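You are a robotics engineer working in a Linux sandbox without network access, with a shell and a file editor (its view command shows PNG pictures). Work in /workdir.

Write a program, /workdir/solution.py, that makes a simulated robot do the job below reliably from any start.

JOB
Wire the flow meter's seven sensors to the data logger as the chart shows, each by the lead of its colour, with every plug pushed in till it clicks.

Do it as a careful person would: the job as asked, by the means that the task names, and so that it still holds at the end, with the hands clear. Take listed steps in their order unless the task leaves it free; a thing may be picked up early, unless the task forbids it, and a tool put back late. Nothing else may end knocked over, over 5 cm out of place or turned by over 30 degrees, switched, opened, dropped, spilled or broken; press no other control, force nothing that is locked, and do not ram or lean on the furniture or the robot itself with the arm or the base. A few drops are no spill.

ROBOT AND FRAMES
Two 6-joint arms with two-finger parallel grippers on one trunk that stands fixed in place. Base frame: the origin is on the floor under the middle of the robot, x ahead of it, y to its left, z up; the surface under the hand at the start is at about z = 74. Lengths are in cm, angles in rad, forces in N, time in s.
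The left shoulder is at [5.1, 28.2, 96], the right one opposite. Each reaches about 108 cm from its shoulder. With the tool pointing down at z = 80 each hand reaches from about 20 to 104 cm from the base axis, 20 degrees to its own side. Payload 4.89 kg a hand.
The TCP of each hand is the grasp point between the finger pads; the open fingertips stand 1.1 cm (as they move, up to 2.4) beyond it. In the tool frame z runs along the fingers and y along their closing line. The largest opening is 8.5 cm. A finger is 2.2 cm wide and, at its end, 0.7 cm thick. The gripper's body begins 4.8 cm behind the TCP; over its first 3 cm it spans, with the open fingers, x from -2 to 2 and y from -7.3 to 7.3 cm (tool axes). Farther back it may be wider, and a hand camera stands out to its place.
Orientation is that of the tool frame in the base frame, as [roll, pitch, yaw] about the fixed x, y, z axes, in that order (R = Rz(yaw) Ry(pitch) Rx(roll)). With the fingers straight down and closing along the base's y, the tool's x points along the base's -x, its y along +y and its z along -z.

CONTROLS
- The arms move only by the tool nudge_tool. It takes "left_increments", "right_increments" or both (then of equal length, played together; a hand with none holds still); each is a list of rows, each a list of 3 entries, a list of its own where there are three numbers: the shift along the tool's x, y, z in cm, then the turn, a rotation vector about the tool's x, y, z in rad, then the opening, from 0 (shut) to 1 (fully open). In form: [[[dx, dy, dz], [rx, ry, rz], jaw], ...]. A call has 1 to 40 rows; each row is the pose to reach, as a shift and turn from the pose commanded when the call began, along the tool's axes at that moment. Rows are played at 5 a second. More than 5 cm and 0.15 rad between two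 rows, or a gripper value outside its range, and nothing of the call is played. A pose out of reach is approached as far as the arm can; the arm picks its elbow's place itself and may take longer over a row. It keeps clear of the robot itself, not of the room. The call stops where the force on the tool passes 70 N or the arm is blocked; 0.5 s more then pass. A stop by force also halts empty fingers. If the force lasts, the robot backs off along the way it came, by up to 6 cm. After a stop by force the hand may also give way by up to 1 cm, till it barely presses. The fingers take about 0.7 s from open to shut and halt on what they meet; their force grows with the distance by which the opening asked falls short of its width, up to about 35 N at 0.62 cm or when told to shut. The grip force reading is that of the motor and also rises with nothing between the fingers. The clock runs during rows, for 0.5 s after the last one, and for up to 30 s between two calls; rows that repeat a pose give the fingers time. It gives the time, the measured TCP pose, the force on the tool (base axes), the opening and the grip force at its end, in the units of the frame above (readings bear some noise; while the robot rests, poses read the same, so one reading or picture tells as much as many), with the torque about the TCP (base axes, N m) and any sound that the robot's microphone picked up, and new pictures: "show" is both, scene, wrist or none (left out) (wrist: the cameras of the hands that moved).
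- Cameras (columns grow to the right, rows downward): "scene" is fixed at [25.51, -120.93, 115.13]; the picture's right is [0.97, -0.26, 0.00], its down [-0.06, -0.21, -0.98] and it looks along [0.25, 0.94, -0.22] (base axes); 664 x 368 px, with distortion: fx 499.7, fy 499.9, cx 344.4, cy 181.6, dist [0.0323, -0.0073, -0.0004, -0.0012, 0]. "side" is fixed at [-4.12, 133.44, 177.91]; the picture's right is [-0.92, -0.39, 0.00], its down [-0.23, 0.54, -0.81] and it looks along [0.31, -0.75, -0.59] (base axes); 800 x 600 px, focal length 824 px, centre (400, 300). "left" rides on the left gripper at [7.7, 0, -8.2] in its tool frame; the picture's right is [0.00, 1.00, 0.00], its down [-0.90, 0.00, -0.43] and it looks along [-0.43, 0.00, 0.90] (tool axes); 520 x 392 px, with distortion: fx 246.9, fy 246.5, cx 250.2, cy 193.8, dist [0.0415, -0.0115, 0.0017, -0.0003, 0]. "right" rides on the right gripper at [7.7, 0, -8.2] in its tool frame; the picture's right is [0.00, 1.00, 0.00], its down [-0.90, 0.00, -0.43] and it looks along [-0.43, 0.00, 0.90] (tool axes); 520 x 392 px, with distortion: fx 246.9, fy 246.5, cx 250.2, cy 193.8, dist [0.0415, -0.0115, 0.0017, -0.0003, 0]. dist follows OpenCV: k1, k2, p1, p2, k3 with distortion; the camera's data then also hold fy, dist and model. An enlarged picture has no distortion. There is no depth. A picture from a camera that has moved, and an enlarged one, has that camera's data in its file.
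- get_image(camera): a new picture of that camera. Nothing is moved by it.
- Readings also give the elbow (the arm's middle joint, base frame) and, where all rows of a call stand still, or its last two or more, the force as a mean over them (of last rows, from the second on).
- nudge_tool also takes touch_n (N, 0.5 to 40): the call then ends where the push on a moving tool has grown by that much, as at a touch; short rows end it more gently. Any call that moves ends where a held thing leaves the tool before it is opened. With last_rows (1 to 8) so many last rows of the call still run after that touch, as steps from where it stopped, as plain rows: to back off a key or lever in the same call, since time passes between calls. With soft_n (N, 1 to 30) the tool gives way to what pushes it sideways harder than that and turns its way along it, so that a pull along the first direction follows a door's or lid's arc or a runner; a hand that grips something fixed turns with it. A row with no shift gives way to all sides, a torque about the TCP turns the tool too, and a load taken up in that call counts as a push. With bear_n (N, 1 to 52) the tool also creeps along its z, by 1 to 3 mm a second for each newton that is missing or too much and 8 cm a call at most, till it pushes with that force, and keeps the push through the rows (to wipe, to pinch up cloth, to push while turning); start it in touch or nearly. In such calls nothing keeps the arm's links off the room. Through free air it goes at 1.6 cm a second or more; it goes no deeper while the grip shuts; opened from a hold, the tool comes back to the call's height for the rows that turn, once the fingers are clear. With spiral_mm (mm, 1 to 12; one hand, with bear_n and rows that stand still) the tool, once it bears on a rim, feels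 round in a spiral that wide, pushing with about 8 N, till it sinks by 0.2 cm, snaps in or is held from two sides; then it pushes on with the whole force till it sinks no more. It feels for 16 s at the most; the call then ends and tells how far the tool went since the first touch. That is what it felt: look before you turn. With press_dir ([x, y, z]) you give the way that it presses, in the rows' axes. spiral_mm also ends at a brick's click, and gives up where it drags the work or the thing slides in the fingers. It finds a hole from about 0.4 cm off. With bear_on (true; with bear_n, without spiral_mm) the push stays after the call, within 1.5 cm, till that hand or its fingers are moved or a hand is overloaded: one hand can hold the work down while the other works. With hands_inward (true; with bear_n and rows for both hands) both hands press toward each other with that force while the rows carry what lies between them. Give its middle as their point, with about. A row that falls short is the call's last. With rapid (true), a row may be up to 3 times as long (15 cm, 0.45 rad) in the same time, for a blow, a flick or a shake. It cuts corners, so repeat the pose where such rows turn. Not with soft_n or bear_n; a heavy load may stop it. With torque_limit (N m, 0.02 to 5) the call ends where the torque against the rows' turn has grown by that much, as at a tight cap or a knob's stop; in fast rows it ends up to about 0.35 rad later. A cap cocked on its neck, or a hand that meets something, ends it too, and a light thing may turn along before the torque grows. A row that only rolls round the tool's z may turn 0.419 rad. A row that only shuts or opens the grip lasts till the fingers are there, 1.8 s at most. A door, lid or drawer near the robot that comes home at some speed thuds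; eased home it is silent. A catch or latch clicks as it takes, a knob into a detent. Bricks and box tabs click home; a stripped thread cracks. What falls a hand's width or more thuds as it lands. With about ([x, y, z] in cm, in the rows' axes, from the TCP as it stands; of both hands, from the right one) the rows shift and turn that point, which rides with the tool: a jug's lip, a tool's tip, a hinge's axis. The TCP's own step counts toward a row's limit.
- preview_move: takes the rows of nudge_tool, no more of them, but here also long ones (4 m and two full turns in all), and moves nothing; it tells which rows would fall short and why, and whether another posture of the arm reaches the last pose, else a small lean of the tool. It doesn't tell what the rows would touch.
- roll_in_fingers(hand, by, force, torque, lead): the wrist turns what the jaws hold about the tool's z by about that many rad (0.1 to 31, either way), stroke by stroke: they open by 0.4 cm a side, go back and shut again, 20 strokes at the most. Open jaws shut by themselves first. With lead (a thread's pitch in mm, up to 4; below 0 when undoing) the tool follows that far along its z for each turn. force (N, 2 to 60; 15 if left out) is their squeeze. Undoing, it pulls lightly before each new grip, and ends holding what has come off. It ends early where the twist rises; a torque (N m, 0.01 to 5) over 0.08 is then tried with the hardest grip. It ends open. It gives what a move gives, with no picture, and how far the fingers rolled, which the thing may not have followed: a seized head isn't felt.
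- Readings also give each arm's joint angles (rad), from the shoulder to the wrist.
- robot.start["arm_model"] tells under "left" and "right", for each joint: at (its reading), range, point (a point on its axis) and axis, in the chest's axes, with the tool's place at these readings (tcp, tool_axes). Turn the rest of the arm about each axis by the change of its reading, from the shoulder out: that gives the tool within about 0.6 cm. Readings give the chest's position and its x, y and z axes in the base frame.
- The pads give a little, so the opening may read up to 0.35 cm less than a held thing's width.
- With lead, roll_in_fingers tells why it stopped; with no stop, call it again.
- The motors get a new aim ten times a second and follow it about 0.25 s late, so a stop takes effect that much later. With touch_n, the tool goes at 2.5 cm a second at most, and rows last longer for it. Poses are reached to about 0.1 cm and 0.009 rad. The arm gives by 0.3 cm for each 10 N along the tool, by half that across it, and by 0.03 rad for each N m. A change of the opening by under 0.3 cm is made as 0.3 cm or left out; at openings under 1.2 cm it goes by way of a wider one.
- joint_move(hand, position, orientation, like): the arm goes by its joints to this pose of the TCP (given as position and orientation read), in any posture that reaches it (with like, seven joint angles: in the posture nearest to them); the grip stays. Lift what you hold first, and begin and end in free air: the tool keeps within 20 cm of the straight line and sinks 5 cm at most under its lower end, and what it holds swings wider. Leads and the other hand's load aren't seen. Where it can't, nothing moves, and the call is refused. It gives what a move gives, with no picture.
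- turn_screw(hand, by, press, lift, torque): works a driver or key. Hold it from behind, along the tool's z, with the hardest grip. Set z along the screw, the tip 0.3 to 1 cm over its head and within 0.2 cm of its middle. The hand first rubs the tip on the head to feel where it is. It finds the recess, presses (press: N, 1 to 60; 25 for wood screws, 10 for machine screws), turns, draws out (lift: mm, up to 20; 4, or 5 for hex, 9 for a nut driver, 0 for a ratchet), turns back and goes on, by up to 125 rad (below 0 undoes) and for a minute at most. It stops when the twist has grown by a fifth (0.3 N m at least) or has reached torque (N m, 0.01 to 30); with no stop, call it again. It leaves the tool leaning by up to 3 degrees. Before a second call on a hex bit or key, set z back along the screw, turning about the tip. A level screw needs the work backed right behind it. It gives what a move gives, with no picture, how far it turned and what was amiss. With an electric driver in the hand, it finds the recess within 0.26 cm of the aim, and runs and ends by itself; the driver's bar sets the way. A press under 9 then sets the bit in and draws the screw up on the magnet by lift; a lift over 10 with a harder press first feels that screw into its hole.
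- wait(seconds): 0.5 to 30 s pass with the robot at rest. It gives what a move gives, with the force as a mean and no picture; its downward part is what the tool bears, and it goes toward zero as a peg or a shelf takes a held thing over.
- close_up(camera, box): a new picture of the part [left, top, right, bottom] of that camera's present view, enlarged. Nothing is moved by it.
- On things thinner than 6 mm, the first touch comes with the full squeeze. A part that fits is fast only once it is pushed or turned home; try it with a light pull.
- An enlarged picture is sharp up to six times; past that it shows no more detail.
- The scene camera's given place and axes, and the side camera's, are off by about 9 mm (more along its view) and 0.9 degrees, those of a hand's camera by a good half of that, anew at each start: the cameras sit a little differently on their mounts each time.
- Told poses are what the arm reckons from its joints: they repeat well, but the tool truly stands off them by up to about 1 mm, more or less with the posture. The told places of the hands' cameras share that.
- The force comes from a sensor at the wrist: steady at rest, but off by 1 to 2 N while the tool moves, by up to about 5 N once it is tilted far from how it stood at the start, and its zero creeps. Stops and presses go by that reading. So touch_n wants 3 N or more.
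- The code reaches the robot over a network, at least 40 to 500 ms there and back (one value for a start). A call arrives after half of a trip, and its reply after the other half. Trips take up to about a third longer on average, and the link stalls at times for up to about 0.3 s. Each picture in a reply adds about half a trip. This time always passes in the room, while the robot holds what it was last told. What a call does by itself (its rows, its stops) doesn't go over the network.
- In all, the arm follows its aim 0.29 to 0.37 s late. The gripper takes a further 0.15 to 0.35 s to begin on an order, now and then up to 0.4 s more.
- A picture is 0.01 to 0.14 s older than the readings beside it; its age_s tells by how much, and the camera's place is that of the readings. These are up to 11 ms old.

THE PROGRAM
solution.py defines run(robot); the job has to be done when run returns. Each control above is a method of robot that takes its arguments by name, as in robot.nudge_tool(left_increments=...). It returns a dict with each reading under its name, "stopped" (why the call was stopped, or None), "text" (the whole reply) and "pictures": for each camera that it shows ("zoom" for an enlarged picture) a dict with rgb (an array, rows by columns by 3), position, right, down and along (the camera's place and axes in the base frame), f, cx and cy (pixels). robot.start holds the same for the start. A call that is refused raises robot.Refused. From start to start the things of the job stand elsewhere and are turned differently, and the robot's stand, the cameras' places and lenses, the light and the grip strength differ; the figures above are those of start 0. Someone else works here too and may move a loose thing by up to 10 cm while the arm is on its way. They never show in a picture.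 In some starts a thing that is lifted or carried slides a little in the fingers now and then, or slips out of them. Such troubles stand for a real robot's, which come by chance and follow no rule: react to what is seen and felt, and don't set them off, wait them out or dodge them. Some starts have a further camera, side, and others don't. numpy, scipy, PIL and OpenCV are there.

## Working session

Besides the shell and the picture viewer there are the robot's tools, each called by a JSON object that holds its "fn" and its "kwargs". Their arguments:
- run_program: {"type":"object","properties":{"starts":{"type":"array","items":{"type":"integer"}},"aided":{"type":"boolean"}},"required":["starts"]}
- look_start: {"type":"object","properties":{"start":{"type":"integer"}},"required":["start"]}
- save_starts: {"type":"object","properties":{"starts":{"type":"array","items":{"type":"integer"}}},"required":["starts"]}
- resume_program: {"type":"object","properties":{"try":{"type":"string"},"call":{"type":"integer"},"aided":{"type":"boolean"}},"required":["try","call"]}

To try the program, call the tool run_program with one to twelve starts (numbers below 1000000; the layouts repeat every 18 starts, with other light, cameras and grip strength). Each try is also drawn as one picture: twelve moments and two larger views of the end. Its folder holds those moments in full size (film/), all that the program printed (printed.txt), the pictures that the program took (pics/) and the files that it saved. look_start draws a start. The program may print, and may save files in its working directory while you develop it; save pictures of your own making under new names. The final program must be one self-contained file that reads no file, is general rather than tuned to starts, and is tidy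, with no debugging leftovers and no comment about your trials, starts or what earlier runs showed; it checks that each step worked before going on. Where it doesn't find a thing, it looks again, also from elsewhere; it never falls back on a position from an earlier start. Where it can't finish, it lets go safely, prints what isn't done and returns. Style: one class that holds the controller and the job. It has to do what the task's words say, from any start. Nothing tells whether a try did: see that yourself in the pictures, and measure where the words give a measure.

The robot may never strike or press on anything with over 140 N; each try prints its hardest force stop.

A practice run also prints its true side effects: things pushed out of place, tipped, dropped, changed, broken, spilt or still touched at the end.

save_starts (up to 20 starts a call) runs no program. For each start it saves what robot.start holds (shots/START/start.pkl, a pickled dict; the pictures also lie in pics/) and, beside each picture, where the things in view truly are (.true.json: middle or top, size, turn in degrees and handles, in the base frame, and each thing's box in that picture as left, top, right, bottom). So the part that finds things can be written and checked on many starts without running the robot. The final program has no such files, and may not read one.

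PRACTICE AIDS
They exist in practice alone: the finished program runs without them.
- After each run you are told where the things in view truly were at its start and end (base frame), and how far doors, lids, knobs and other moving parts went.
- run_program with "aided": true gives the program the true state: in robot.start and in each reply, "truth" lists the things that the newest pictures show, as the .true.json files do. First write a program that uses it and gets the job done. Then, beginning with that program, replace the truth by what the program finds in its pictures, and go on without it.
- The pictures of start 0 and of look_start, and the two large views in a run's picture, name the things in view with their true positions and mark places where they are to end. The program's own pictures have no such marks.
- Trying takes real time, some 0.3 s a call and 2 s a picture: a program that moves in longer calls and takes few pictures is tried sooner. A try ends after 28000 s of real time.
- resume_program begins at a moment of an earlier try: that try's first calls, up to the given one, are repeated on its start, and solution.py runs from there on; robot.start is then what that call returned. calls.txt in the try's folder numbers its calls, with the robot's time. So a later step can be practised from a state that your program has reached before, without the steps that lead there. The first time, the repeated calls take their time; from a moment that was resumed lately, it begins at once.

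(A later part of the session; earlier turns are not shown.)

{"fn": "run_program", "kwargs": {"starts": [117,118,119,120,121,122,123,124,125,126,127,128]}}

```text
start 117: the program ran to its end; ended at 857 s after 362 calls; force stops 0; side effects: none; picture: runs/042_start117/film.png
truly, at the start (base frame, cm): red lead middle [51.8, -11.7, 74.2]; red plug middle [50.2, 20.2, 74.7], turned -177.0 degrees; red plug middle [53.4, -43.7, 74.7], turned 2.0 degrees; yellow lead middle [60.3, 2.6, 74.2]; yellow plug middle [61.7, 34.6, 74.7], turned 177.0 degrees; yellow plug middle [59.0, -29.3, 74.7], turned -3.0 degrees; blue lead middle [68.9, -10.6, 74.4]; blue plug middle [68.0, 19.8, 74.7], turned 161.0 degrees; blue plug middle [70.0, -41.9, 74.7], turned 0.0 degrees; green lead middle [58.0, -10.8, 74.2]; green plug middle [58.1, 21.2, 74.7], turned 180.0 degrees; green plug middle [57.9, -42.8, 74.7], turned 0.0 degrees; white lead middle [71.2, -1.8, 74.2]; white plug middle [68.9, 29.9, 74.7], turned -179.0 degrees; white plug middle [71.3, -33.7, 74.7], turned 1.0 degrees; purple lead middle [54.8, -0.9, 74.2]
truly, at the end (base frame, cm): red lead middle [57.7, 5.8, 75.3]; red plug middle [71.0, 26.5, 77.6], turned 93.0 degrees; red plug middle [71.0, -14.7, 77.6], turned 92.0 degrees; yellow lead middle [59.7, 0.4, 75.1]; yellow plug middle [71.0, 22.0, 77.6], turned 93.0 degrees; yellow plug middle [71.0, -22.5, 77.6], turned 91.0 degrees; blue lead middle [65.2, -1.9, 75.0]; blue plug middle [71.0, 17.5, 77.6], turned 92.0 degrees; blue plug middle [71.0, -10.8, 77.6], turned 90.0 degrees; green lead middle [59.1, -9.1, 75.1]; green plug middle [71.0, 13.0, 77.6], turned 93.0 degrees; green plug middle [71.0, -30.3, 77.6],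 turned 93.0 degrees; white lead middle [64.9, -7.8, 75.6]; white plug middle [71.0, 8.5, 77.6], turned 94.0 degrees; white plug middle [71.0, -18.7, 77.5], turned 93.0 degrees; purple lead middle [58.0, -16.7, 75.2]
lof+ lps~ lpf+ lwF+ lgf+ lbf+ lyf+ lrf+ rbe> rbf+ rrs+ rys+ rwe> rwf+ rof+ rgs+ rpf- rpf+ !rw 0.22 !lw 0.19 All seven plugs have clicked home in the flow meter.
All seven plugs have clicked home in the data logger.

start 118: the program ran to its end; ended at 919 s after 349 calls; force stops 0; side effects: none; picture: runs/042_start118/film.png
truly, at the start (base frame, cm): red lead middle [50.8, 7.1, 74.2]; red plug middle [50.2, 39.1, 74.7], turned -179.0 degrees; red plug middle [51.5, -24.8, 74.7], turned 1.0 degrees; yellow lead middle [60.0, 13.8, 74.2]; yellow plug middle [60.4, 45.7, 74.7], turned 180.0 degrees; yellow plug middle [59.8, -18.2, 74.7], turned -1.0 degrees; blue lead middle [69.0, 4.8, 74.3]; blue plug middle [71.3, 36.4, 74.8], turned 159.0 degrees; blue plug middle [69.0, -27.1, 74.7], turned -1.0 degrees; green lead middle [57.4, 4.5, 74.2]; green plug middle [57.1, 36.5, 74.7], turned -180.0 degrees; green plug middle [57.7, -27.4, 74.7], turned 0.0 degrees; white lead middle [70.2, 12.1, 74.3]; white plug middle [69.5, 44.0, 74.7], turned -179.0 degrees; white plug middle [70.8, -19.8, 74.7], turned -1.0 degrees; purple lead middle [52.8, 14.9, 74.2]
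truly, at the end (base frame, cm): red lead middle [57.6, 21.0, 75.4]; red plug middle [71.0, 41.5, 77.6], turned 92.0 degrees; red plug middle [71.0, 0.3, 77.6], turned 92.0 degrees; yellow lead middle [59.5, 14.4, 75.1]; yellow plug middle [71.0, 37.0, 77.6], turned 93.0 degrees; yellow plug middle [71.0, -7.6, 77.6], turned 92.0 degrees; blue lead middle [63.6, 15.1, 75.2]; blue plug middle [71.0, 32.5, 77.6], turned 92.0 degrees; blue plug middle [71.0, 4.2, 77.6], turned 91.0 degrees; green lead middle [59.0, 5.4, 75.2]; green plug middle [71.0, 28.0, 77.6], turned 91.0 degrees; green plug middle [71.0, -15.3, 77.6], turned 93.0 degrees; white lead middle [63.7, 6.0, 75.5]; white plug middle [71.0, 23.5, 77.6], turned 91.0 degrees; white plug middle [71.0, -3.6, 77.6], turned 92.0 degrees; purple lead middle [58.0, -1.8, 75.3]
lof+ lpf~ lpf+ lgf+ lwe> lwf+ lbe> lbf+ lyf+ lrf+ rrs+ rbe> rbf+ ryf+ rof+ rwe> rwf+ rgf+ rpf+ All seven plugs have clicked home in the flow meter.
All seven plugs have clicked home in the data logger.

start 119: the program ran to its end; ended at 901 s after 360 calls; force stops 0; side effects: none; picture: runs/042_start119/film.png
truly, at the start (base frame, cm): red lead middle [65.6, 0.3, 74.2]; red plug middle [65.2, 32.3, 74.7], turned -179.0 degrees; red plug middle [65.9, -31.7, 74.7], turned 1.0 degrees; yellow lead middle [84.5, 13.8, 74.2]; yellow plug middle [81.9, 45.5, 74.7], turned -177.0 degrees; yellow plug middle [86.3, -17.9, 74.7], turned 4.0 degrees; blue lead middle [83.1, 1.0, 74.3]; blue plug middle [85.5, 32.7, 74.7], turned 173.0 degrees; blue plug middle [84.0, -30.9, 74.7], turned -1.0 degrees; green lead middle [74.1, -5.8, 74.2]; green plug middle [72.0, 26.2, 74.7], turned -176.0 degrees; green plug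 middle [76.3, -37.7, 74.7], turned 4.0 degrees; white lead middle [80.8, 7.0, 74.2]; white plug middle [80.8, 39.0, 74.7], turned 180.0 degrees; white plug middle [80.8, -25.0, 74.7], turned 0.0 degrees; purple lead middle [69.3, 11.1, 74.2]
truly, at the end (base frame, cm): red lead middle [72.7, 15.7, 75.3]; red plug middle [86.0, 36.5, 77.6], turned 94.0 degrees; red plug middle [86.0, -4.7, 77.5], turned 94.0 degrees; yellow lead middle [74.7, 11.2, 75.2]; yellow plug middle [86.0, 32.0, 77.6], turned 93.0 degrees; yellow plug middle [86.0, -12.5, 77.6], turned 92.0 degrees; blue lead middle [75.3, 8.5, 75.5]; blue plug middle [86.0, 27.5, 77.6], turned 93.0 degrees; blue plug middle [86.0, -0.8, 77.6], turned 91.0 degrees; green lead middle [74.4, -0.6, 75.2]; green plug middle [86.0, 23.0, 77.6], turned 93.0 degrees; green plug middle [86.0, -20.3, 77.6], turned 93.0 degrees; white lead middle [76.0, 2.1, 75.5]; white plug middle [86.0, 18.5, 77.6], turned 92.0 degrees; white plug middle [86.0, -8.6, 77.6], turned 93.0 degrees; purple lead middle [73.0, -7.6, 75.4]
lof+ lpf~ lpf+ lws+ lgf+ lbe> lbf+ lyf+ lrf+ rbe> rrs+ rwe0 rye> ryf+ roe> rbe> rbf+ rws+ rof+ rgf+ rpf+ All seven plugs have clicked home in the flow meter.
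All seven plugs have clicked home in the data logger.

start 120: the program ran to its end; ended at 900 s after 329 calls; force stops 0; side effects: none; picture: runs/042_start120/film.png
truly, at the start (base frame, cm): red lead middle [50.9, 7.9, 74.2]; red plug middle [50.8, 39.9, 74.7], turned -180.0 degrees; red plug middle [51.1, -24.1, 74.7], turned 0.0 degrees; yellow lead middle [59.2, 16.4, 74.2]; yellow plug middle [58.7, 48.4, 74.7], turned -179.0 degrees; yellow plug middle [61.5, -15.4, 74.7], turned 13.0 degrees; blue lead middle [70.7, -0.9, 74.2]; blue plug middle [69.0, 31.0, 74.7], turned -175.0 degrees; blue plug middle [72.6, -32.8, 74.7], turned 3.0 degrees; green lead middle [58.1, 6.2, 74.2]; green plug middle [57.7, 38.2, 74.7], turned 179.0 degrees; green plug middle [59.2, -25.7, 74.7], turned 4.0 degrees; white lead middle [66.7, 10.0, 74.2]; white plug middle [67.3, 41.8, 74.7], turned -178.0 degrees; white plug middle [66.6, -21.8, 74.7], turned 1.0 degrees; purple lead middle [65.6, 23.5, 74.5]
truly, at the end (base frame, cm): red lead middle [58.0, 19.5, 75.5]; red plug middle [71.0, 41.5, 77.6], turned 93.0 degrees; red plug middle [71.0, 0.2, 77.6], turned 92.0 degrees; yellow lead middle [59.2, 15.8, 75.1]; yellow plug middle [71.0, 37.0, 77.6], turned 93.0 degrees; yellow plug middle [71.0, -7.5, 77.6], turned 93.0 degrees; blue lead middle [64.4, 17.3, 75.1]; blue plug middle [71.0, 32.5, 77.6], turned 91.0 degrees; blue plug middle [71.0, 4.1, 77.6], turned 91.0 degrees; green lead middle [58.7, 6.9, 75.2]; green plug middle [71.0, 28.0, 77.6], turned 93.0 degrees; green plug middle [71.0, -15.3, 77.6], turned 92.0 degrees; white lead middle [63.2, 10.7, 75.2]; white plug middle [71.0, 23.5, 77.6], turned 94.0 degrees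; white plug middle [71.0, -3.6, 77.6], turned 92.0 degrees; purple lead middle [57.7, -2.0, 75.5]
los+ lpe~ lpf+ lwf+ lbe> lbf+ lgs+ lrf+ lyf+ rbr> rbf+ rrs0 rwf+ ryf+ rof+ rgf+ rpf+ rrf+ All seven plugs have clicked home in the flow meter.
All seven plugs have clicked home in the data logger.

start 121: the program ran to its end; ended at 1011 s after 411 calls; force stops 0; side effects: none; picture: runs/042_start121/film.png
truly, at the start (base frame, cm): red lead middle [46.8, -17.7, 74.2]; red plug middle [47.1, 14.3, 74.7], turned 179.0 degrees; red plug middle [46.4, -49.6, 74.7], turned -1.0 degrees; yellow lead middle [56.8, -0.5, 74.3]; yellow plug middle [55.8, 31.2, 74.7], turned 178.0 degrees; yellow plug middle [65.9, -30.3, 74.8], turned 26.0 degrees; blue lead middle [64.2, -10.3, 74.2]; blue plug middle [64.6, 21.7, 74.7], turned 179.0 degrees; blue plug middle [63.9, -42.3, 74.7], turned -1.0 degrees; green lead middle [53.2, -17.2, 74.2]; green plug middle [52.3, 14.8, 74.7], turned -178.0 degrees; green plug middle [54.7, -49.2, 74.7], turned 2.0 degrees; white lead middle [61.3, -1.5, 74.2]; white plug middle [62.7, 30.5, 74.7], turned 177.0 degrees; white plug middle [59.8, -33.4, 74.7], turned -3.0 degrees; purple lead middle [48.2, -1.4, 74.2]
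truly, at the end (base frame, cm): red lead middle [52.7, 5.8, 75.3]; red plug middle [66.0, 26.5, 77.6], turned 93.0 degrees; red plug middle [66.0, -14.7, 77.6], turned 92.0 degrees; yellow lead middle [57.5, -2.6, 76.0]; yellow plug middle [66.0, 22.0, 77.6], turned 93.0 degrees; yellow plug middle [66.0, -22.6, 77.6], turned -90.0 degrees; blue lead middle [59.8, -3.1, 75.4]; blue plug middle [66.0, 17.5, 77.6], turned 91.0 degrees; blue plug middle [66.0, -10.9, 77.6], turned 89.0 degrees; green lead middle [54.1, -9.6, 75.1]; green plug middle [66.0, 13.0, 77.6], turned 93.0 degrees; green plug middle [66.0, -30.3, 77.6], turned 90.0 degrees; white lead middle [56.2, -3.8, 75.6]; white plug middle [66.0, 8.5, 77.6], turned 93.0 degrees; white plug middle [66.0, -18.6, 77.6], turned 88.0 degrees; purple lead middle [53.1, -16.1, 75.3]
lof+ lps~ lwf+ lpc> lpf+ lrf] lgs+ lbe> lbf+ lyf+ lrf+ rrf+ rwf+ rbe> rbf+ rye0 ryc> ryb> ry? ryf- ryf+ rob> rof+ rgf+ rpf+ All seven plugs have clicked home in the flow meter.
All seven plugs have clicked home in the data logger.

start 122: the program ran to its end; ended at 906 s after 369 calls; force stops 0; side effects: none; picture: runs/042_start122/film.png
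truly, at the start (base frame, cm): red lead middle [31.3, -49.1, 74.2]; red plug middle [31.4, -17.1, 74.7], turned 180.0 degrees; red plug middle [31.1, -81.1, 74.7], turned -1.0 degrees; yellow lead middle [51.7, -34.2, 74.2]; yellow plug middle [51.5, -2.2, 74.7], turned -180.0 degrees; yellow plug middle [51.8, -66.2, 74.7], turned 0.0 degrees; blue lead middle [50.0, -46.1, 74.2]; blue plug middle [49.3, -14.1, 74.7], turned -179.0 degrees; blue plug middle [50.8, -78.0, 74.7], turned 1.0 degrees; green lead middle [37.2, -49.6, 74.2]; green plug middle [38.0, -17.6, 74.7], turned 179.0 degrees; green plug middle [36.4, -81.5, 74.7], turned -2.0 degrees; white lead middle [46.3, -42.3, 74.2]; white plug middle [42.7, -10.8, 74.7], turned -166.0 degrees; white plug middle [48.2, -73.8, 74.7], turned -10.0 degrees; purple lead middle [33.1, -42.5, 74.2]
truly, at the end (base frame, cm): red lead middle [37.8, -34.9, 75.3]; red plug middle [51.0, -13.5, 77.6], turned 93.0 degrees; red plug middle [51.0, -54.7, 77.5], turned 94.0 degrees; yellow lead middle [42.7, -37.5, 75.1]; yellow plug middle [51.0, -18.0, 77.6], turned 94.0 degrees; yellow plug middle [51.0, -62.5, 77.6], turned 92.0 degrees; blue lead middle [43.5, -40.8, 75.2]; blue plug middle [51.0, -22.5, 77.6], turned 93.0 degrees; blue plug middle [51.0, -50.8, 77.6], turned 88.0 degrees; green lead middle [38.3, -49.1, 75.3]; green plug middle [51.0, -27.0, 77.6], turned 92.0 degrees; green plug middle [51.0, -70.3, 77.6], turned 91.0 degrees; white lead middle [40.2, -44.4, 75.2]; white plug middle [51.0, -31.5, 77.6], turned 93.0 degrees; white plug middle [51.0, -58.6, 77.6], turned 89.0 degrees; purple lead middle [38.2, -57.0, 75.4]
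lof+ lpf~ lp0 lwf+ lps+ lgf+ lbe> lbf+ lrf+ lyf+ rrs+ rwe> rwf+ rbe> rbf+ rye> ryF- rye> ryF+ rof+ rgf+ rpf+ All seven plugs have clicked home in the flow meter.
All seven plugs have clicked home in the data logger.

start 123: the program ran to its end; ended at 1598 s after 686 calls; force stops 0; side effects: none; picture: runs/042_start123/film.png
truly, at the start (base frame, cm): red lead middle [50.9, -14.5, 74.2]; red plug middle [49.9, 17.5, 74.7], turned -178.0 degrees; red plug middle [52.0, -46.4, 74.7], turned 2.0 degrees; yellow lead middle [63.1, -0.2, 74.3]; yellow plug middle [67.5, 31.1, 74.7], turned 174.0 degrees; yellow plug middle [59.1, -31.4, 74.7], turned 4.0 degrees; blue lead middle [69.2, -23.0, 74.2]; blue plug middle [68.5, 9.0, 74.7], turned -179.0 degrees; blue plug middle [69.9, -55.0, 74.7], turned 1.0 degrees; green lead middle [57.4, -14.0, 74.2]; green plug middle [57.4, 18.0, 74.7], turned -180.0 degrees; green plug middle [57.4, -46.0, 74.7], turned 0.0 degrees; white lead middle [66.0, -8.0, 74.2]; white plug middle [65.6, 24.0, 74.8], turned -179.0 degrees; white plug middle [65.8, -40.0, 74.7], turned 0.0 degrees; purple lead middle [55.1, -7.1, 74.2]
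truly, at the end (base frame, cm): red lead middle [57.7, 1.0, 75.3]; red plug middle [71.0, 21.5, 77.6], turned 93.0 degrees; red plug middle [71.0, -19.7, 77.6], turned 92.0 degrees; yellow lead middle [59.0, -4.5, 75.3]; yellow plug middle [71.0, 17.0, 77.6], turned 93.0 degrees; yellow plug middle [71.0, -27.5, 77.6], turned 91.0 degrees; blue lead middle [64.1, -3.1, 75.1]; blue plug middle [71.0, 12.5, 77.6], turned 94.0 degrees; blue plug middle [71.0, -15.8, 77.6], turned 92.0 degrees; green lead middle [55.3, -13.1, 74.9]; green plug middle [71.0, 8.0, 77.6], turned 88.0 degrees; green plug middle [64.8, -35.6, 74.7], turned 80.0 degrees; white lead middle [63.4, -6.5, 75.3]; white plug middle [71.0, 3.6, 77.5], turned -92.0 degrees; white plug middle [71.0, -23.6, 77.6], turned 91.0 degrees; purple lead middle [55.3, -20.2, 74.8]
lof- los+ lpf~ lpf+ lbf+ lws- lwf- lwf+ lgf+ lyf+ lrf+ rbe> rbf+ rrs+ rws+ ryf+ rof+ rgf- rgf- rgf- rgf- rgf- rgf- rgf] rpf- rpf- rpf- rpf- rpf- rpf- rpf- rgf- rpf- gave up
All seven plugs have clicked home in the flow meter.
Not clicked home in the data logger: green, purple.

start 124: the program ran to its end; ended at 970 s after 350 calls; force stops 0; side effects: none; picture: runs/042_start124/film.png
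truly, at the start (base frame, cm): red lead middle [61.4, -19.4, 74.2]; red plug middle [62.1, 12.2, 74.7], turned -179.0 degrees; red plug middle [64.7, -50.9, 74.7], turned 2.0 degrees; yellow lead middle [71.0, 1.6, 74.2]; yellow plug middle [71.8, 33.6, 74.7], turned 179.0 degrees; yellow plug middle [70.6, -30.3, 74.7], turned -1.0 degrees; blue lead middle [78.1, -20.2, 74.2]; blue plug middle [81.3, 11.3, 74.7], turned 162.0 degrees; blue plug middle [78.1, -52.2, 74.7], turned 0.0 degrees; green lead middle [66.0, -12.2, 74.2]; green plug middle [67.4, 19.8, 74.7], turned 177.0 degrees; green plug middle [66.0, -44.1, 74.7], turned 7.0 degrees; white lead middle [76.6, -0.7, 74.2]; white plug middle [77.4, 31.2, 74.7], turned 178.0 degrees; white plug middle [75.8, -32.7, 74.7], turned -2.0 degrees; purple lead middle [63.3, -2.6, 74.3]
truly, at the end (base frame, cm): red lead middle [67.7, 6.0, 75.4]; red plug middle [81.0, 26.5, 77.6], turned 91.0 degrees; red plug middle [81.0, -14.7, 77.6], turned 92.0 degrees; yellow lead middle [69.2, -0.7, 75.1]; yellow plug middle [81.0, 22.0, 77.6], turned 93.0 degrees; yellow plug middle [81.0, -22.5, 77.6], turned 92.0 degrees; blue lead middle [68.1, -0.3, 75.0]; blue plug middle [81.0, 17.5, 77.5], turned 94.0 degrees; blue plug middle [81.0, -10.9, 77.6], turned 94.0 degrees; green lead middle [68.6, -8.9, 75.2]; green plug middle [81.0, 13.0, 77.6], turned 92.0 degrees; green plug middle [81.0, -30.4, 77.6], turned 92.0 degrees; white lead middle [75.9, -5.1, 75.6]; white plug middle [81.0, 8.5, 77.6], turned 91.0 degrees; white plug middle [81.0, -18.6, 77.6], turned -92.0 degrees; purple lead middle [69.4, -16.2, 75.3]
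los+ lpf~ lpc> lpf+ lbe] lwf+ lrf] lgs+ lbf+ lyf+ lrf+ rbF+ rrs+ rws+ rys+ rof+ rgf+ rpf+ !rw 0.18 All seven plugs have clicked home in the flow meter.
All seven plugs have clicked home in the data logger.

start 125: the program ran to its end; ended at 1010 s after 377 calls; force stops 0; side effects: none; picture: runs/042_start125/film.png
truly, at the start (base frame, cm): red lead middle [54.3, -10.7, 74.2]; red plug middle [52.3, 21.3, 74.7], turned -177.0 degrees; red plug middle [56.3, -42.6, 74.7], turned 3.0 degrees; yellow lead middle [59.4, 3.3, 74.2]; yellow plug middle [58.9, 35.3, 74.7], turned -179.0 degrees; yellow plug middle [60.0, -28.6, 74.7], turned 1.0 degrees; blue lead middle [72.6, -17.4, 74.3]; blue plug middle [67.7, 14.2, 74.7], turned -170.0 degrees; blue plug middle [76.3, -49.2, 74.7], turned 7.0 degrees; green lead middle [69.4, 7.7, 74.2]; green plug middle [70.0, 39.1, 74.7], turned 180.0 degrees; green plug middle [70.0, -23.5, 74.7], turned 10.0 degrees; white lead middle [64.2, 5.0, 74.2]; white plug middle [63.0, 37.0, 74.7], turned -178.0 degrees; white plug middle [65.3, -26.9, 74.7], turned 2.0 degrees; purple lead middle [52.0, -1.2, 74.2]
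truly, at the end (base frame, cm): red lead middle [57.6, 11.0, 75.3]; red plug middle [71.0, 31.5, 77.6], turned 94.0 degrees; red plug middle [71.0, -9.7, 77.6], turned 91.0 degrees; yellow lead middle [59.0, 4.1, 75.1]; yellow plug middle [71.0, 27.0, 77.6], turned 94.0 degrees; yellow plug middle [71.0, -17.5, 77.6], turned 91.0 degrees; blue lead middle [67.6, 0.8, 75.5]; blue plug middle [70.9, 22.5, 77.6], turned 90.0 degrees; blue plug middle [70.9, -5.9, 77.6], turned 90.0 degrees; green lead middle [65.3, -1.4, 75.0]; green plug middle [71.0, 18.0, 77.6], turned 92.0 degrees; green plug middle [71.0, -25.3, 77.6], turned -93.0 degrees; white lead middle [63.4, -0.5, 75.3]; white plug middle [71.0, 13.5, 77.6], turned 91.0 degrees; white plug middle [71.0, -13.7, 77.6], turned -92.0 degrees; purple lead middle [57.8, -12.4, 75.4]
los+ lbf] lpf~ lps+ lwf+ lrf] lgf+ lbs+ lyf+ lrf+ rbr> rbs+ rrs+ rwb0 rwe> rwf+ rgf] rys+ rof+ rgf+ rpf+ All seven plugs have clicked home in the flow meter.
All seven plugs have clicked home in the data logger.

start 126: the program ran to its end; ended at 840 s after 346 calls; force stops 0; side effects: none; picture: runs/042_start126/film.png
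truly, at the start (base frame, cm): red lead middle [45.5, -1.7, 74.2]; red plug middle [45.6, 30.3, 74.7], turned 180.0 degrees; red plug middle [45.3, -33.7, 74.7], turned 0.0 degrees; yellow lead middle [54.3, 7.6, 74.2]; yellow plug middle [54.8, 39.5, 74.7], turned 179.0 degrees; yellow plug middle [53.9, -24.4, 74.7], turned -1.0 degrees; blue lead middle [62.8, -6.4, 74.2]; blue plug middle [63.5, 25.6, 74.7], turned 179.0 degrees; blue plug middle [62.1, -38.4, 74.7], turned -1.0 degrees; green lead middle [52.0, 0.7, 74.2]; green plug middle [52.0, 32.7, 74.7], turned -180.0 degrees; green plug middle [52.1, -31.3, 74.7], turned 0.0 degrees; white lead middle [60.8, 7.0, 74.2]; white plug middle [60.8, 39.0, 74.7], turned 180.0 degrees; white plug middle [60.8, -25.0, 74.7], turned 0.0 degrees; purple lead middle [50.4, 8.6, 74.2]
truly, at the end (base frame, cm): red lead middle [52.6, 15.7, 75.4]; red plug middle [66.0, 36.5, 77.6], turned 93.0 degrees; red plug middle [66.0, -4.7, 77.6], turned 93.0 degrees; yellow lead middle [54.0, 9.7, 75.1]; yellow plug middle [66.0, 32.0, 77.6], turned 93.0 degrees; yellow plug middle [66.0, -12.5, 77.6], turned 93.0 degrees; blue lead middle [53.8, 8.7, 75.4]; blue plug middle [66.0, 27.5, 77.6], turned 93.0 degrees; blue plug middle [66.0, -0.9, 77.6], turned 93.0 degrees; green lead middle [53.7, 1.4, 75.1]; green plug middle [66.0, 23.0, 77.6], turned 93.0 degrees; green plug middle [66.0, -20.3, 77.6], turned 93.0 degrees; white lead middle [56.5, 7.1, 75.1]; white plug middle [66.0, 18.5, 77.6], turned 93.0 degrees; white plug middle [66.0, -8.6, 77.6], turned 93.0 degrees; purple lead middle [53.2, -5.8, 75.3]
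lof+ lpf~ lpf+ lwf+ lbf] lgf+ lrf] lbf+ lyf+ lrf+ rrf+ rwe> rbF0 rwf+ rbf+ rys+ rof+ rgf+ rpf+ All seven plugs have clicked home in the flow meter.
All seven plugs have clicked home in the data logger.

start 127: the program ran to its end; ended at 829 s after 334 calls; force stops 0; side effects: none; picture: runs/042_start127/film.png
truly, at the start (base frame, cm): red lead middle [39.0, -20.4, 74.2]; red plug middle [40.2, 11.5, 74.7], turned 180.0 degrees; red plug middle [39.9, -52.1, 74.7], turned 5.0 degrees; yellow lead middle [61.1, 1.2, 74.2]; yellow plug middle [60.0, 33.2, 74.7], turned -175.0 degrees; yellow plug middle [61.7, -30.7, 74.7], turned 2.0 degrees; blue lead middle [60.0, -7.5, 74.2]; blue plug middle [58.7, 24.5, 74.7], turned -177.0 degrees; blue plug middle [60.8, -39.4, 74.7], turned 1.0 degrees; green lead middle [48.1, -7.3, 74.2]; green plug middle [47.7, 24.7, 74.7], turned -179.0 degrees; green plug middle [48.5, -39.3, 74.7], turned 0.0 degrees; white lead middle [55.4, -1.4, 74.2]; white plug middle [55.3, 30.6, 74.7], turned -180.0 degrees; white plug middle [55.5, -33.4, 74.7], turned 0.0 degrees; purple lead middle [42.3, -12.6, 74.2]
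truly, at the end (base frame, cm): red lead middle [47.7, 6.1, 75.6]; red plug middle [61.0, 26.5, 77.6], turned 91.0 degrees; red plug middle [61.0, -14.7, 77.6], turned 94.0 degrees; yellow lead middle [52.6, 1.9, 74.9]; yellow plug middle [61.0, 22.0, 77.6], turned 93.0 degrees; yellow plug middle [61.0, -22.5, 77.6], turned 92.0 degrees; blue lead middle [49.3, 3.4, 75.1]; blue plug middle [61.0, 17.5, 77.6], turned 92.0 degrees; blue plug middle [61.0, -10.9, 77.6], turned 92.0 degrees; green lead middle [48.1, -8.3, 75.5]; green plug middle [61.0, 13.0, 77.6], turned 91.0 degrees; green plug middle [61.0, -30.3, 77.6], turned 92.0 degrees; white lead middle [50.3, -3.2, 75.1]; white plug middle [61.0, 8.5, 77.6], turned 93.0 degrees; white plug middle [61.0, -18.6, 77.6], turned 92.0 degrees; purple lead middle [47.9, -16.4, 75.5]
lof+ lpf+ lwf+ lgf+ lbe> lbf+ lyf+ lrf+ rbe> rbf+ rrs+ rwf+ rye> ryf+ rof+ rgf+ rpf+ All seven plugs have clicked home in the flow meter.
All seven plugs have clicked home in the data logger.

start 128: the program ran to its end; ended at 853 s after 338 calls; force stops 0; side effects: none; picture: runs/042_start128/film.png
truly, at the start (base frame, cm): red lead middle [61.9, -9.4, 74.2]; red plug middle [60.8, 22.6, 74.7], turned -178.0 degrees; red plug middle [62.9, -41.3, 74.7], turned 2.0 degrees; yellow lead middle [70.1, -2.6, 74.2]; yellow plug middle [69.3, 29.4, 74.7], turned -179.0 degrees; yellow plug middle [71.0, -34.6, 74.7], turned 1.0 degrees; blue lead middle [78.9, -10.2, 74.2]; blue plug middle [79.0, 21.8, 74.7], turned 180.0 degrees; blue plug middle [78.9, -42.2, 74.7], turned 0.0 degrees; green lead middle [67.4, -9.0, 74.2]; green plug middle [67.4, 23.0, 74.7], turned 180.0 degrees; green plug middle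 [67.4, -41.0, 74.7], turned 0.0 degrees; white lead middle [76.4, -2.0, 74.2]; white plug middle [77.1, 30.0, 74.7], turned 178.0 degrees; white plug middle [75.5, -34.0, 74.7], turned -2.0 degrees; purple lead middle [63.3, -1.6, 74.2]
truly, at the end (base frame, cm): red lead middle [67.7, 5.9, 75.4]; red plug middle [81.0, 26.5, 77.6], turned 93.0 degrees; red plug middle [81.0, -14.7, 77.6], turned 90.0 degrees; yellow lead middle [69.8, -1.6, 75.1]; yellow plug middle [81.0, 22.0, 77.6], turned 93.0 degrees; yellow plug middle [81.0, -22.6, 77.6], turned 93.0 degrees; blue lead middle [75.0, 2.9, 75.0]; blue plug middle [81.0, 17.5, 77.6], turned 92.0 degrees; blue plug middle [81.0, -10.9, 77.6], turned 92.0 degrees; green lead middle [68.5, -8.1, 75.1]; green plug middle [81.0, 13.0, 77.6], turned 93.0 degrees; green plug middle [81.0, -30.3, 77.6], turned 91.0 degrees; white lead middle [73.3, -4.2, 75.2]; white plug middle [81.0, 8.5, 77.6], turned 92.0 degrees; white plug middle [81.0, -18.7, 77.6], turned 90.0 degrees; purple lead middle [68.0, -17.5, 75.3]
lof+ lps~ lps+ lwf+ lgf+ lbe> lbf+ lrf] lyf+ lrf+ rbe> rbf+ rrs+ rws+ ryf+ rof+ rgf+ rpf+ All seven plugs have clicked home in the flow meter.
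All seven plugs have clicked home in the data logger.
```

```bash
cd /workdir/runs/042_start123; grep -E "^# .* (calib|held|pushed|no room)" trace.txt | cut -c1-150 | awk 'NR<=62'
```

```text
# 15.1 calib right [ -0.39  -0.6   -0.95  -0.    -0.    -0.01  72.59 -29.39  77.61  -0.     3.9 ] 0.03419525783654365 [8, 6, 8, 6]
# 35.0 calib left [ 0.32 -0.25 -0.5  -0.    0.01  0.01 72.47  8.06 77.57 -0.    4.5 ] 0.09613067029833644 [7, 5, 7, 5]
# 66.8 held orange [-0.08  0.    1.95] [-0.99  0.    0.17] -> [-0.08  0.05  2.02] [-0.99  0.01  0.16] 0.93
# 73.5 pushed orange 20 0.1 0.5 False
# 75.8 pushed orange 32 0.1 1.41 False
# 78.1 pushed orange 45 0.1 1.59 False
# 83.7 held orange [-0.08  0.05  2.02] [-0.99  0.01  0.16] -> [0.91 0.06 1.7 ] [-0.99 -0.01  0.1 ] 0.82
# 122.3 held orange [0.01 0.   2.17] [-1.    0.    0.08] -> [0.33 0.05 1.77] [-1.    0.    0.06] 0.84
# 130.2 pushed orange 20 0.1 0.57 False
# 132.4 pushed orange 32 0.1 1.02 True
# 218.8 held purple [-0.1   0.    1.99] [-0.99  0.    0.17] -> [-0.07  0.07  2.04] [-0.99  0.    0.16] 0.84
# 225.4 pushed purple 20 0.1 0.78 True
# 258.6 held blue [-0.06  0.    2.27] [-0.99  0.    0.17] -> [-0.04  0.09  2.29] [-0.99  0.02  0.16] 0.93
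# 265.5 pushed blue 20 0.1 0.92 True
# 306.1 held white [-0.01  0.    2.15] [-1.    0.    0.08] -> [0.29 0.09 2.08] [-1.   -0.    0.09] 0.78
# 312.6 pushed white 20 0.1 0.5 False
# 314.9 pushed white 32 0.1 1.22 False
# 317.1 pushed white 45 0.1 1.23 False
# 322.5 held white [0.29 0.09 2.08] [-1.   -0.    0.09] -> [1.01 0.06 2.02] [-1.   -0.    0.03] 0.76
# 353.8 held white [-0.02  0.    2.05] [-0.99  0.    0.17] -> [0.59 0.05 1.72] [-0.95 -0.    0.3 ] 0.82
# 353.8 no room
# 384.9 held white [-0.09  0.    2.04] [-0.99  0.    0.17] -> [0.22 0.05 1.97] [-0.99 -0.    0.17] 0.78
# 391.5 pushed white 20 0.1 0.35 False
# 393.8 pushed white 32 0.1 1.01 True
# 432.9 held green [-0.08  0.    1.97] [-0.99  0.    0.17] -> [-0.07  0.05  2.  ] [-0.99  0.    0.16] 0.89
# 439.7 pushed green 20 0.1 0.88 True
# 476.3 held yellow [-0.09  0.    2.01] [-0.99  0.    0.17] -> [-0.07  0.03  2.02] [-0.99  0.    0.16] 0.93
# 483.0 pushed yellow 20 0.1 0.82 True
# 523.1 held red [-0.06  0.    2.01] [-0.99  0.    0.17] -> [-0.06  0.06  1.98] [-0.99  0.01  0.16] 0.93
# 529.9 pushed red 20 0.1 0.82 True
# 603.5 held blue [-0.06  0.    1.97] [-0.99  0.    0.17] -> [-0.14  0.08  2.01] [-0.99 -0.01  0.16] 0.89
# 610.0 pushed blue 20 0.06 0.75 True
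# 654.0 held red [-0.03  0.    2.2 ] [-1.    0.    0.08] -> [-0.08  0.07  2.18] [-0.99 -0.01  0.1 ] 0.93
# 660.5 pushed red 20 0.1 0.84 True
# 699.2 held white [0.02 0.   2.22] [-1.    0.    0.08] -> [-0.12  0.08  2.23] [-1.   -0.01  0.08] 0.82
# 705.8 pushed white 20 0.1 0.87 True
# 743.8 held yellow [-0.07  0.    2.  ] [-0.98  0.    0.17] -> [-0.15  0.08  2.05] [-0.99 -0.01  0.17] 0.91
# 750.4 pushed yellow 20 0.1 0.82 True
# 791.4 held orange [-0.08  0.    1.93] [-0.99  0.    0.17] -> [-0.15  0.13  2.01] [-0.99 -0.01  0.16] 0.94
# 798.2 pushed orange 20 0.1 0.88 True
# 837.1 held green [-0.13  0.    1.93] [-0.99  0.    0.17] -> [-0.15  0.05  1.89] [-0.99 -0.02  0.17] 0.87
# 843.7 pushed green 20 0.03 0.33 False
# 846.0 pushed green 32 0.03 1.28 False
# 848.2 pushed green 45 0.03 1.56 False
# 853.9 held green [-0.15  0.05  1.89] [-0.99 -0.02  0.17] -> [0.87 0.07 1.71] [-1.   -0.02  0.09] 0.81
# 853.9 no room
# 884.3 held green [-0.06  0.    2.02] [-0.99  0.    0.17] -> [0.05 0.07 1.98] [-0.99 -0.01  0.17] 0.9
# 890.9 pushed green 20 0.02 0.38 False
# 893.2 pushed green 32 0.02 1.12 False
# 895.5 pushed green 45 0.02 1.35 False
# 900.9 held green [0.05 0.07 1.98] [-0.99 -0.01  0.17] -> [0.92 0.09 1.84] [-0.99 -0.    0.12] 0.82
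# 934.3 held green [-0.08  0.    1.93] [-0.98  0.    0.18] -> [-0.01  0.1   1.93] [-0.98 -0.    0.18] 0.91
# 940.9 pushed green 20 0.05 0.35 False
# 943.2 pushed green 32 0.05 1.11 False
# 945.5 pushed green 45 0.05 1.39 False
# 950.9 held green [-0.01  0.1   1.93] [-0.98 -0.    0.18] -> [0.91 0.12 1.78] [-0.99  0.    0.1 ] 0.82
# 985.7 held green [-0.1   0.    1.96] [-0.99  0.    0.17] -> [-0.07  0.07  1.97] [-0.99 -0.01  0.17] 0.91
# 992.2 pushed green 20 0.1 0.43 False
# 994.5 pushed green 32 0.1 1.22 False
# 996.7 pushed green 45 0.1 1.46 False
# 1002.4 held green [-0.07  0.07  1.97] [-0.99 -0.01  0.17] -> [0.87 0.1  1.79] [-0.99 -0.    0.13] 0.82
# 1002.4 no room
```

```bash
cd /workdir/dev; cp final.py ../solution.py.final_candidate; ls ../runs | tail -3; head -c 300 ../solution.py; grep -c "# DEV" ../solution.py
```

```text
042_start126
042_start127
042_start128
"""Wires the flow meter's sensors to the data logger as the chart shows.

Lengths are in cm and angles in rad, in the robot's base frame. The left hand
serves the meter and the right hand the logger.
"""
from types import SimpleNamespace as Record

import cv2
import numpy as np
from scipy import ndi34
```

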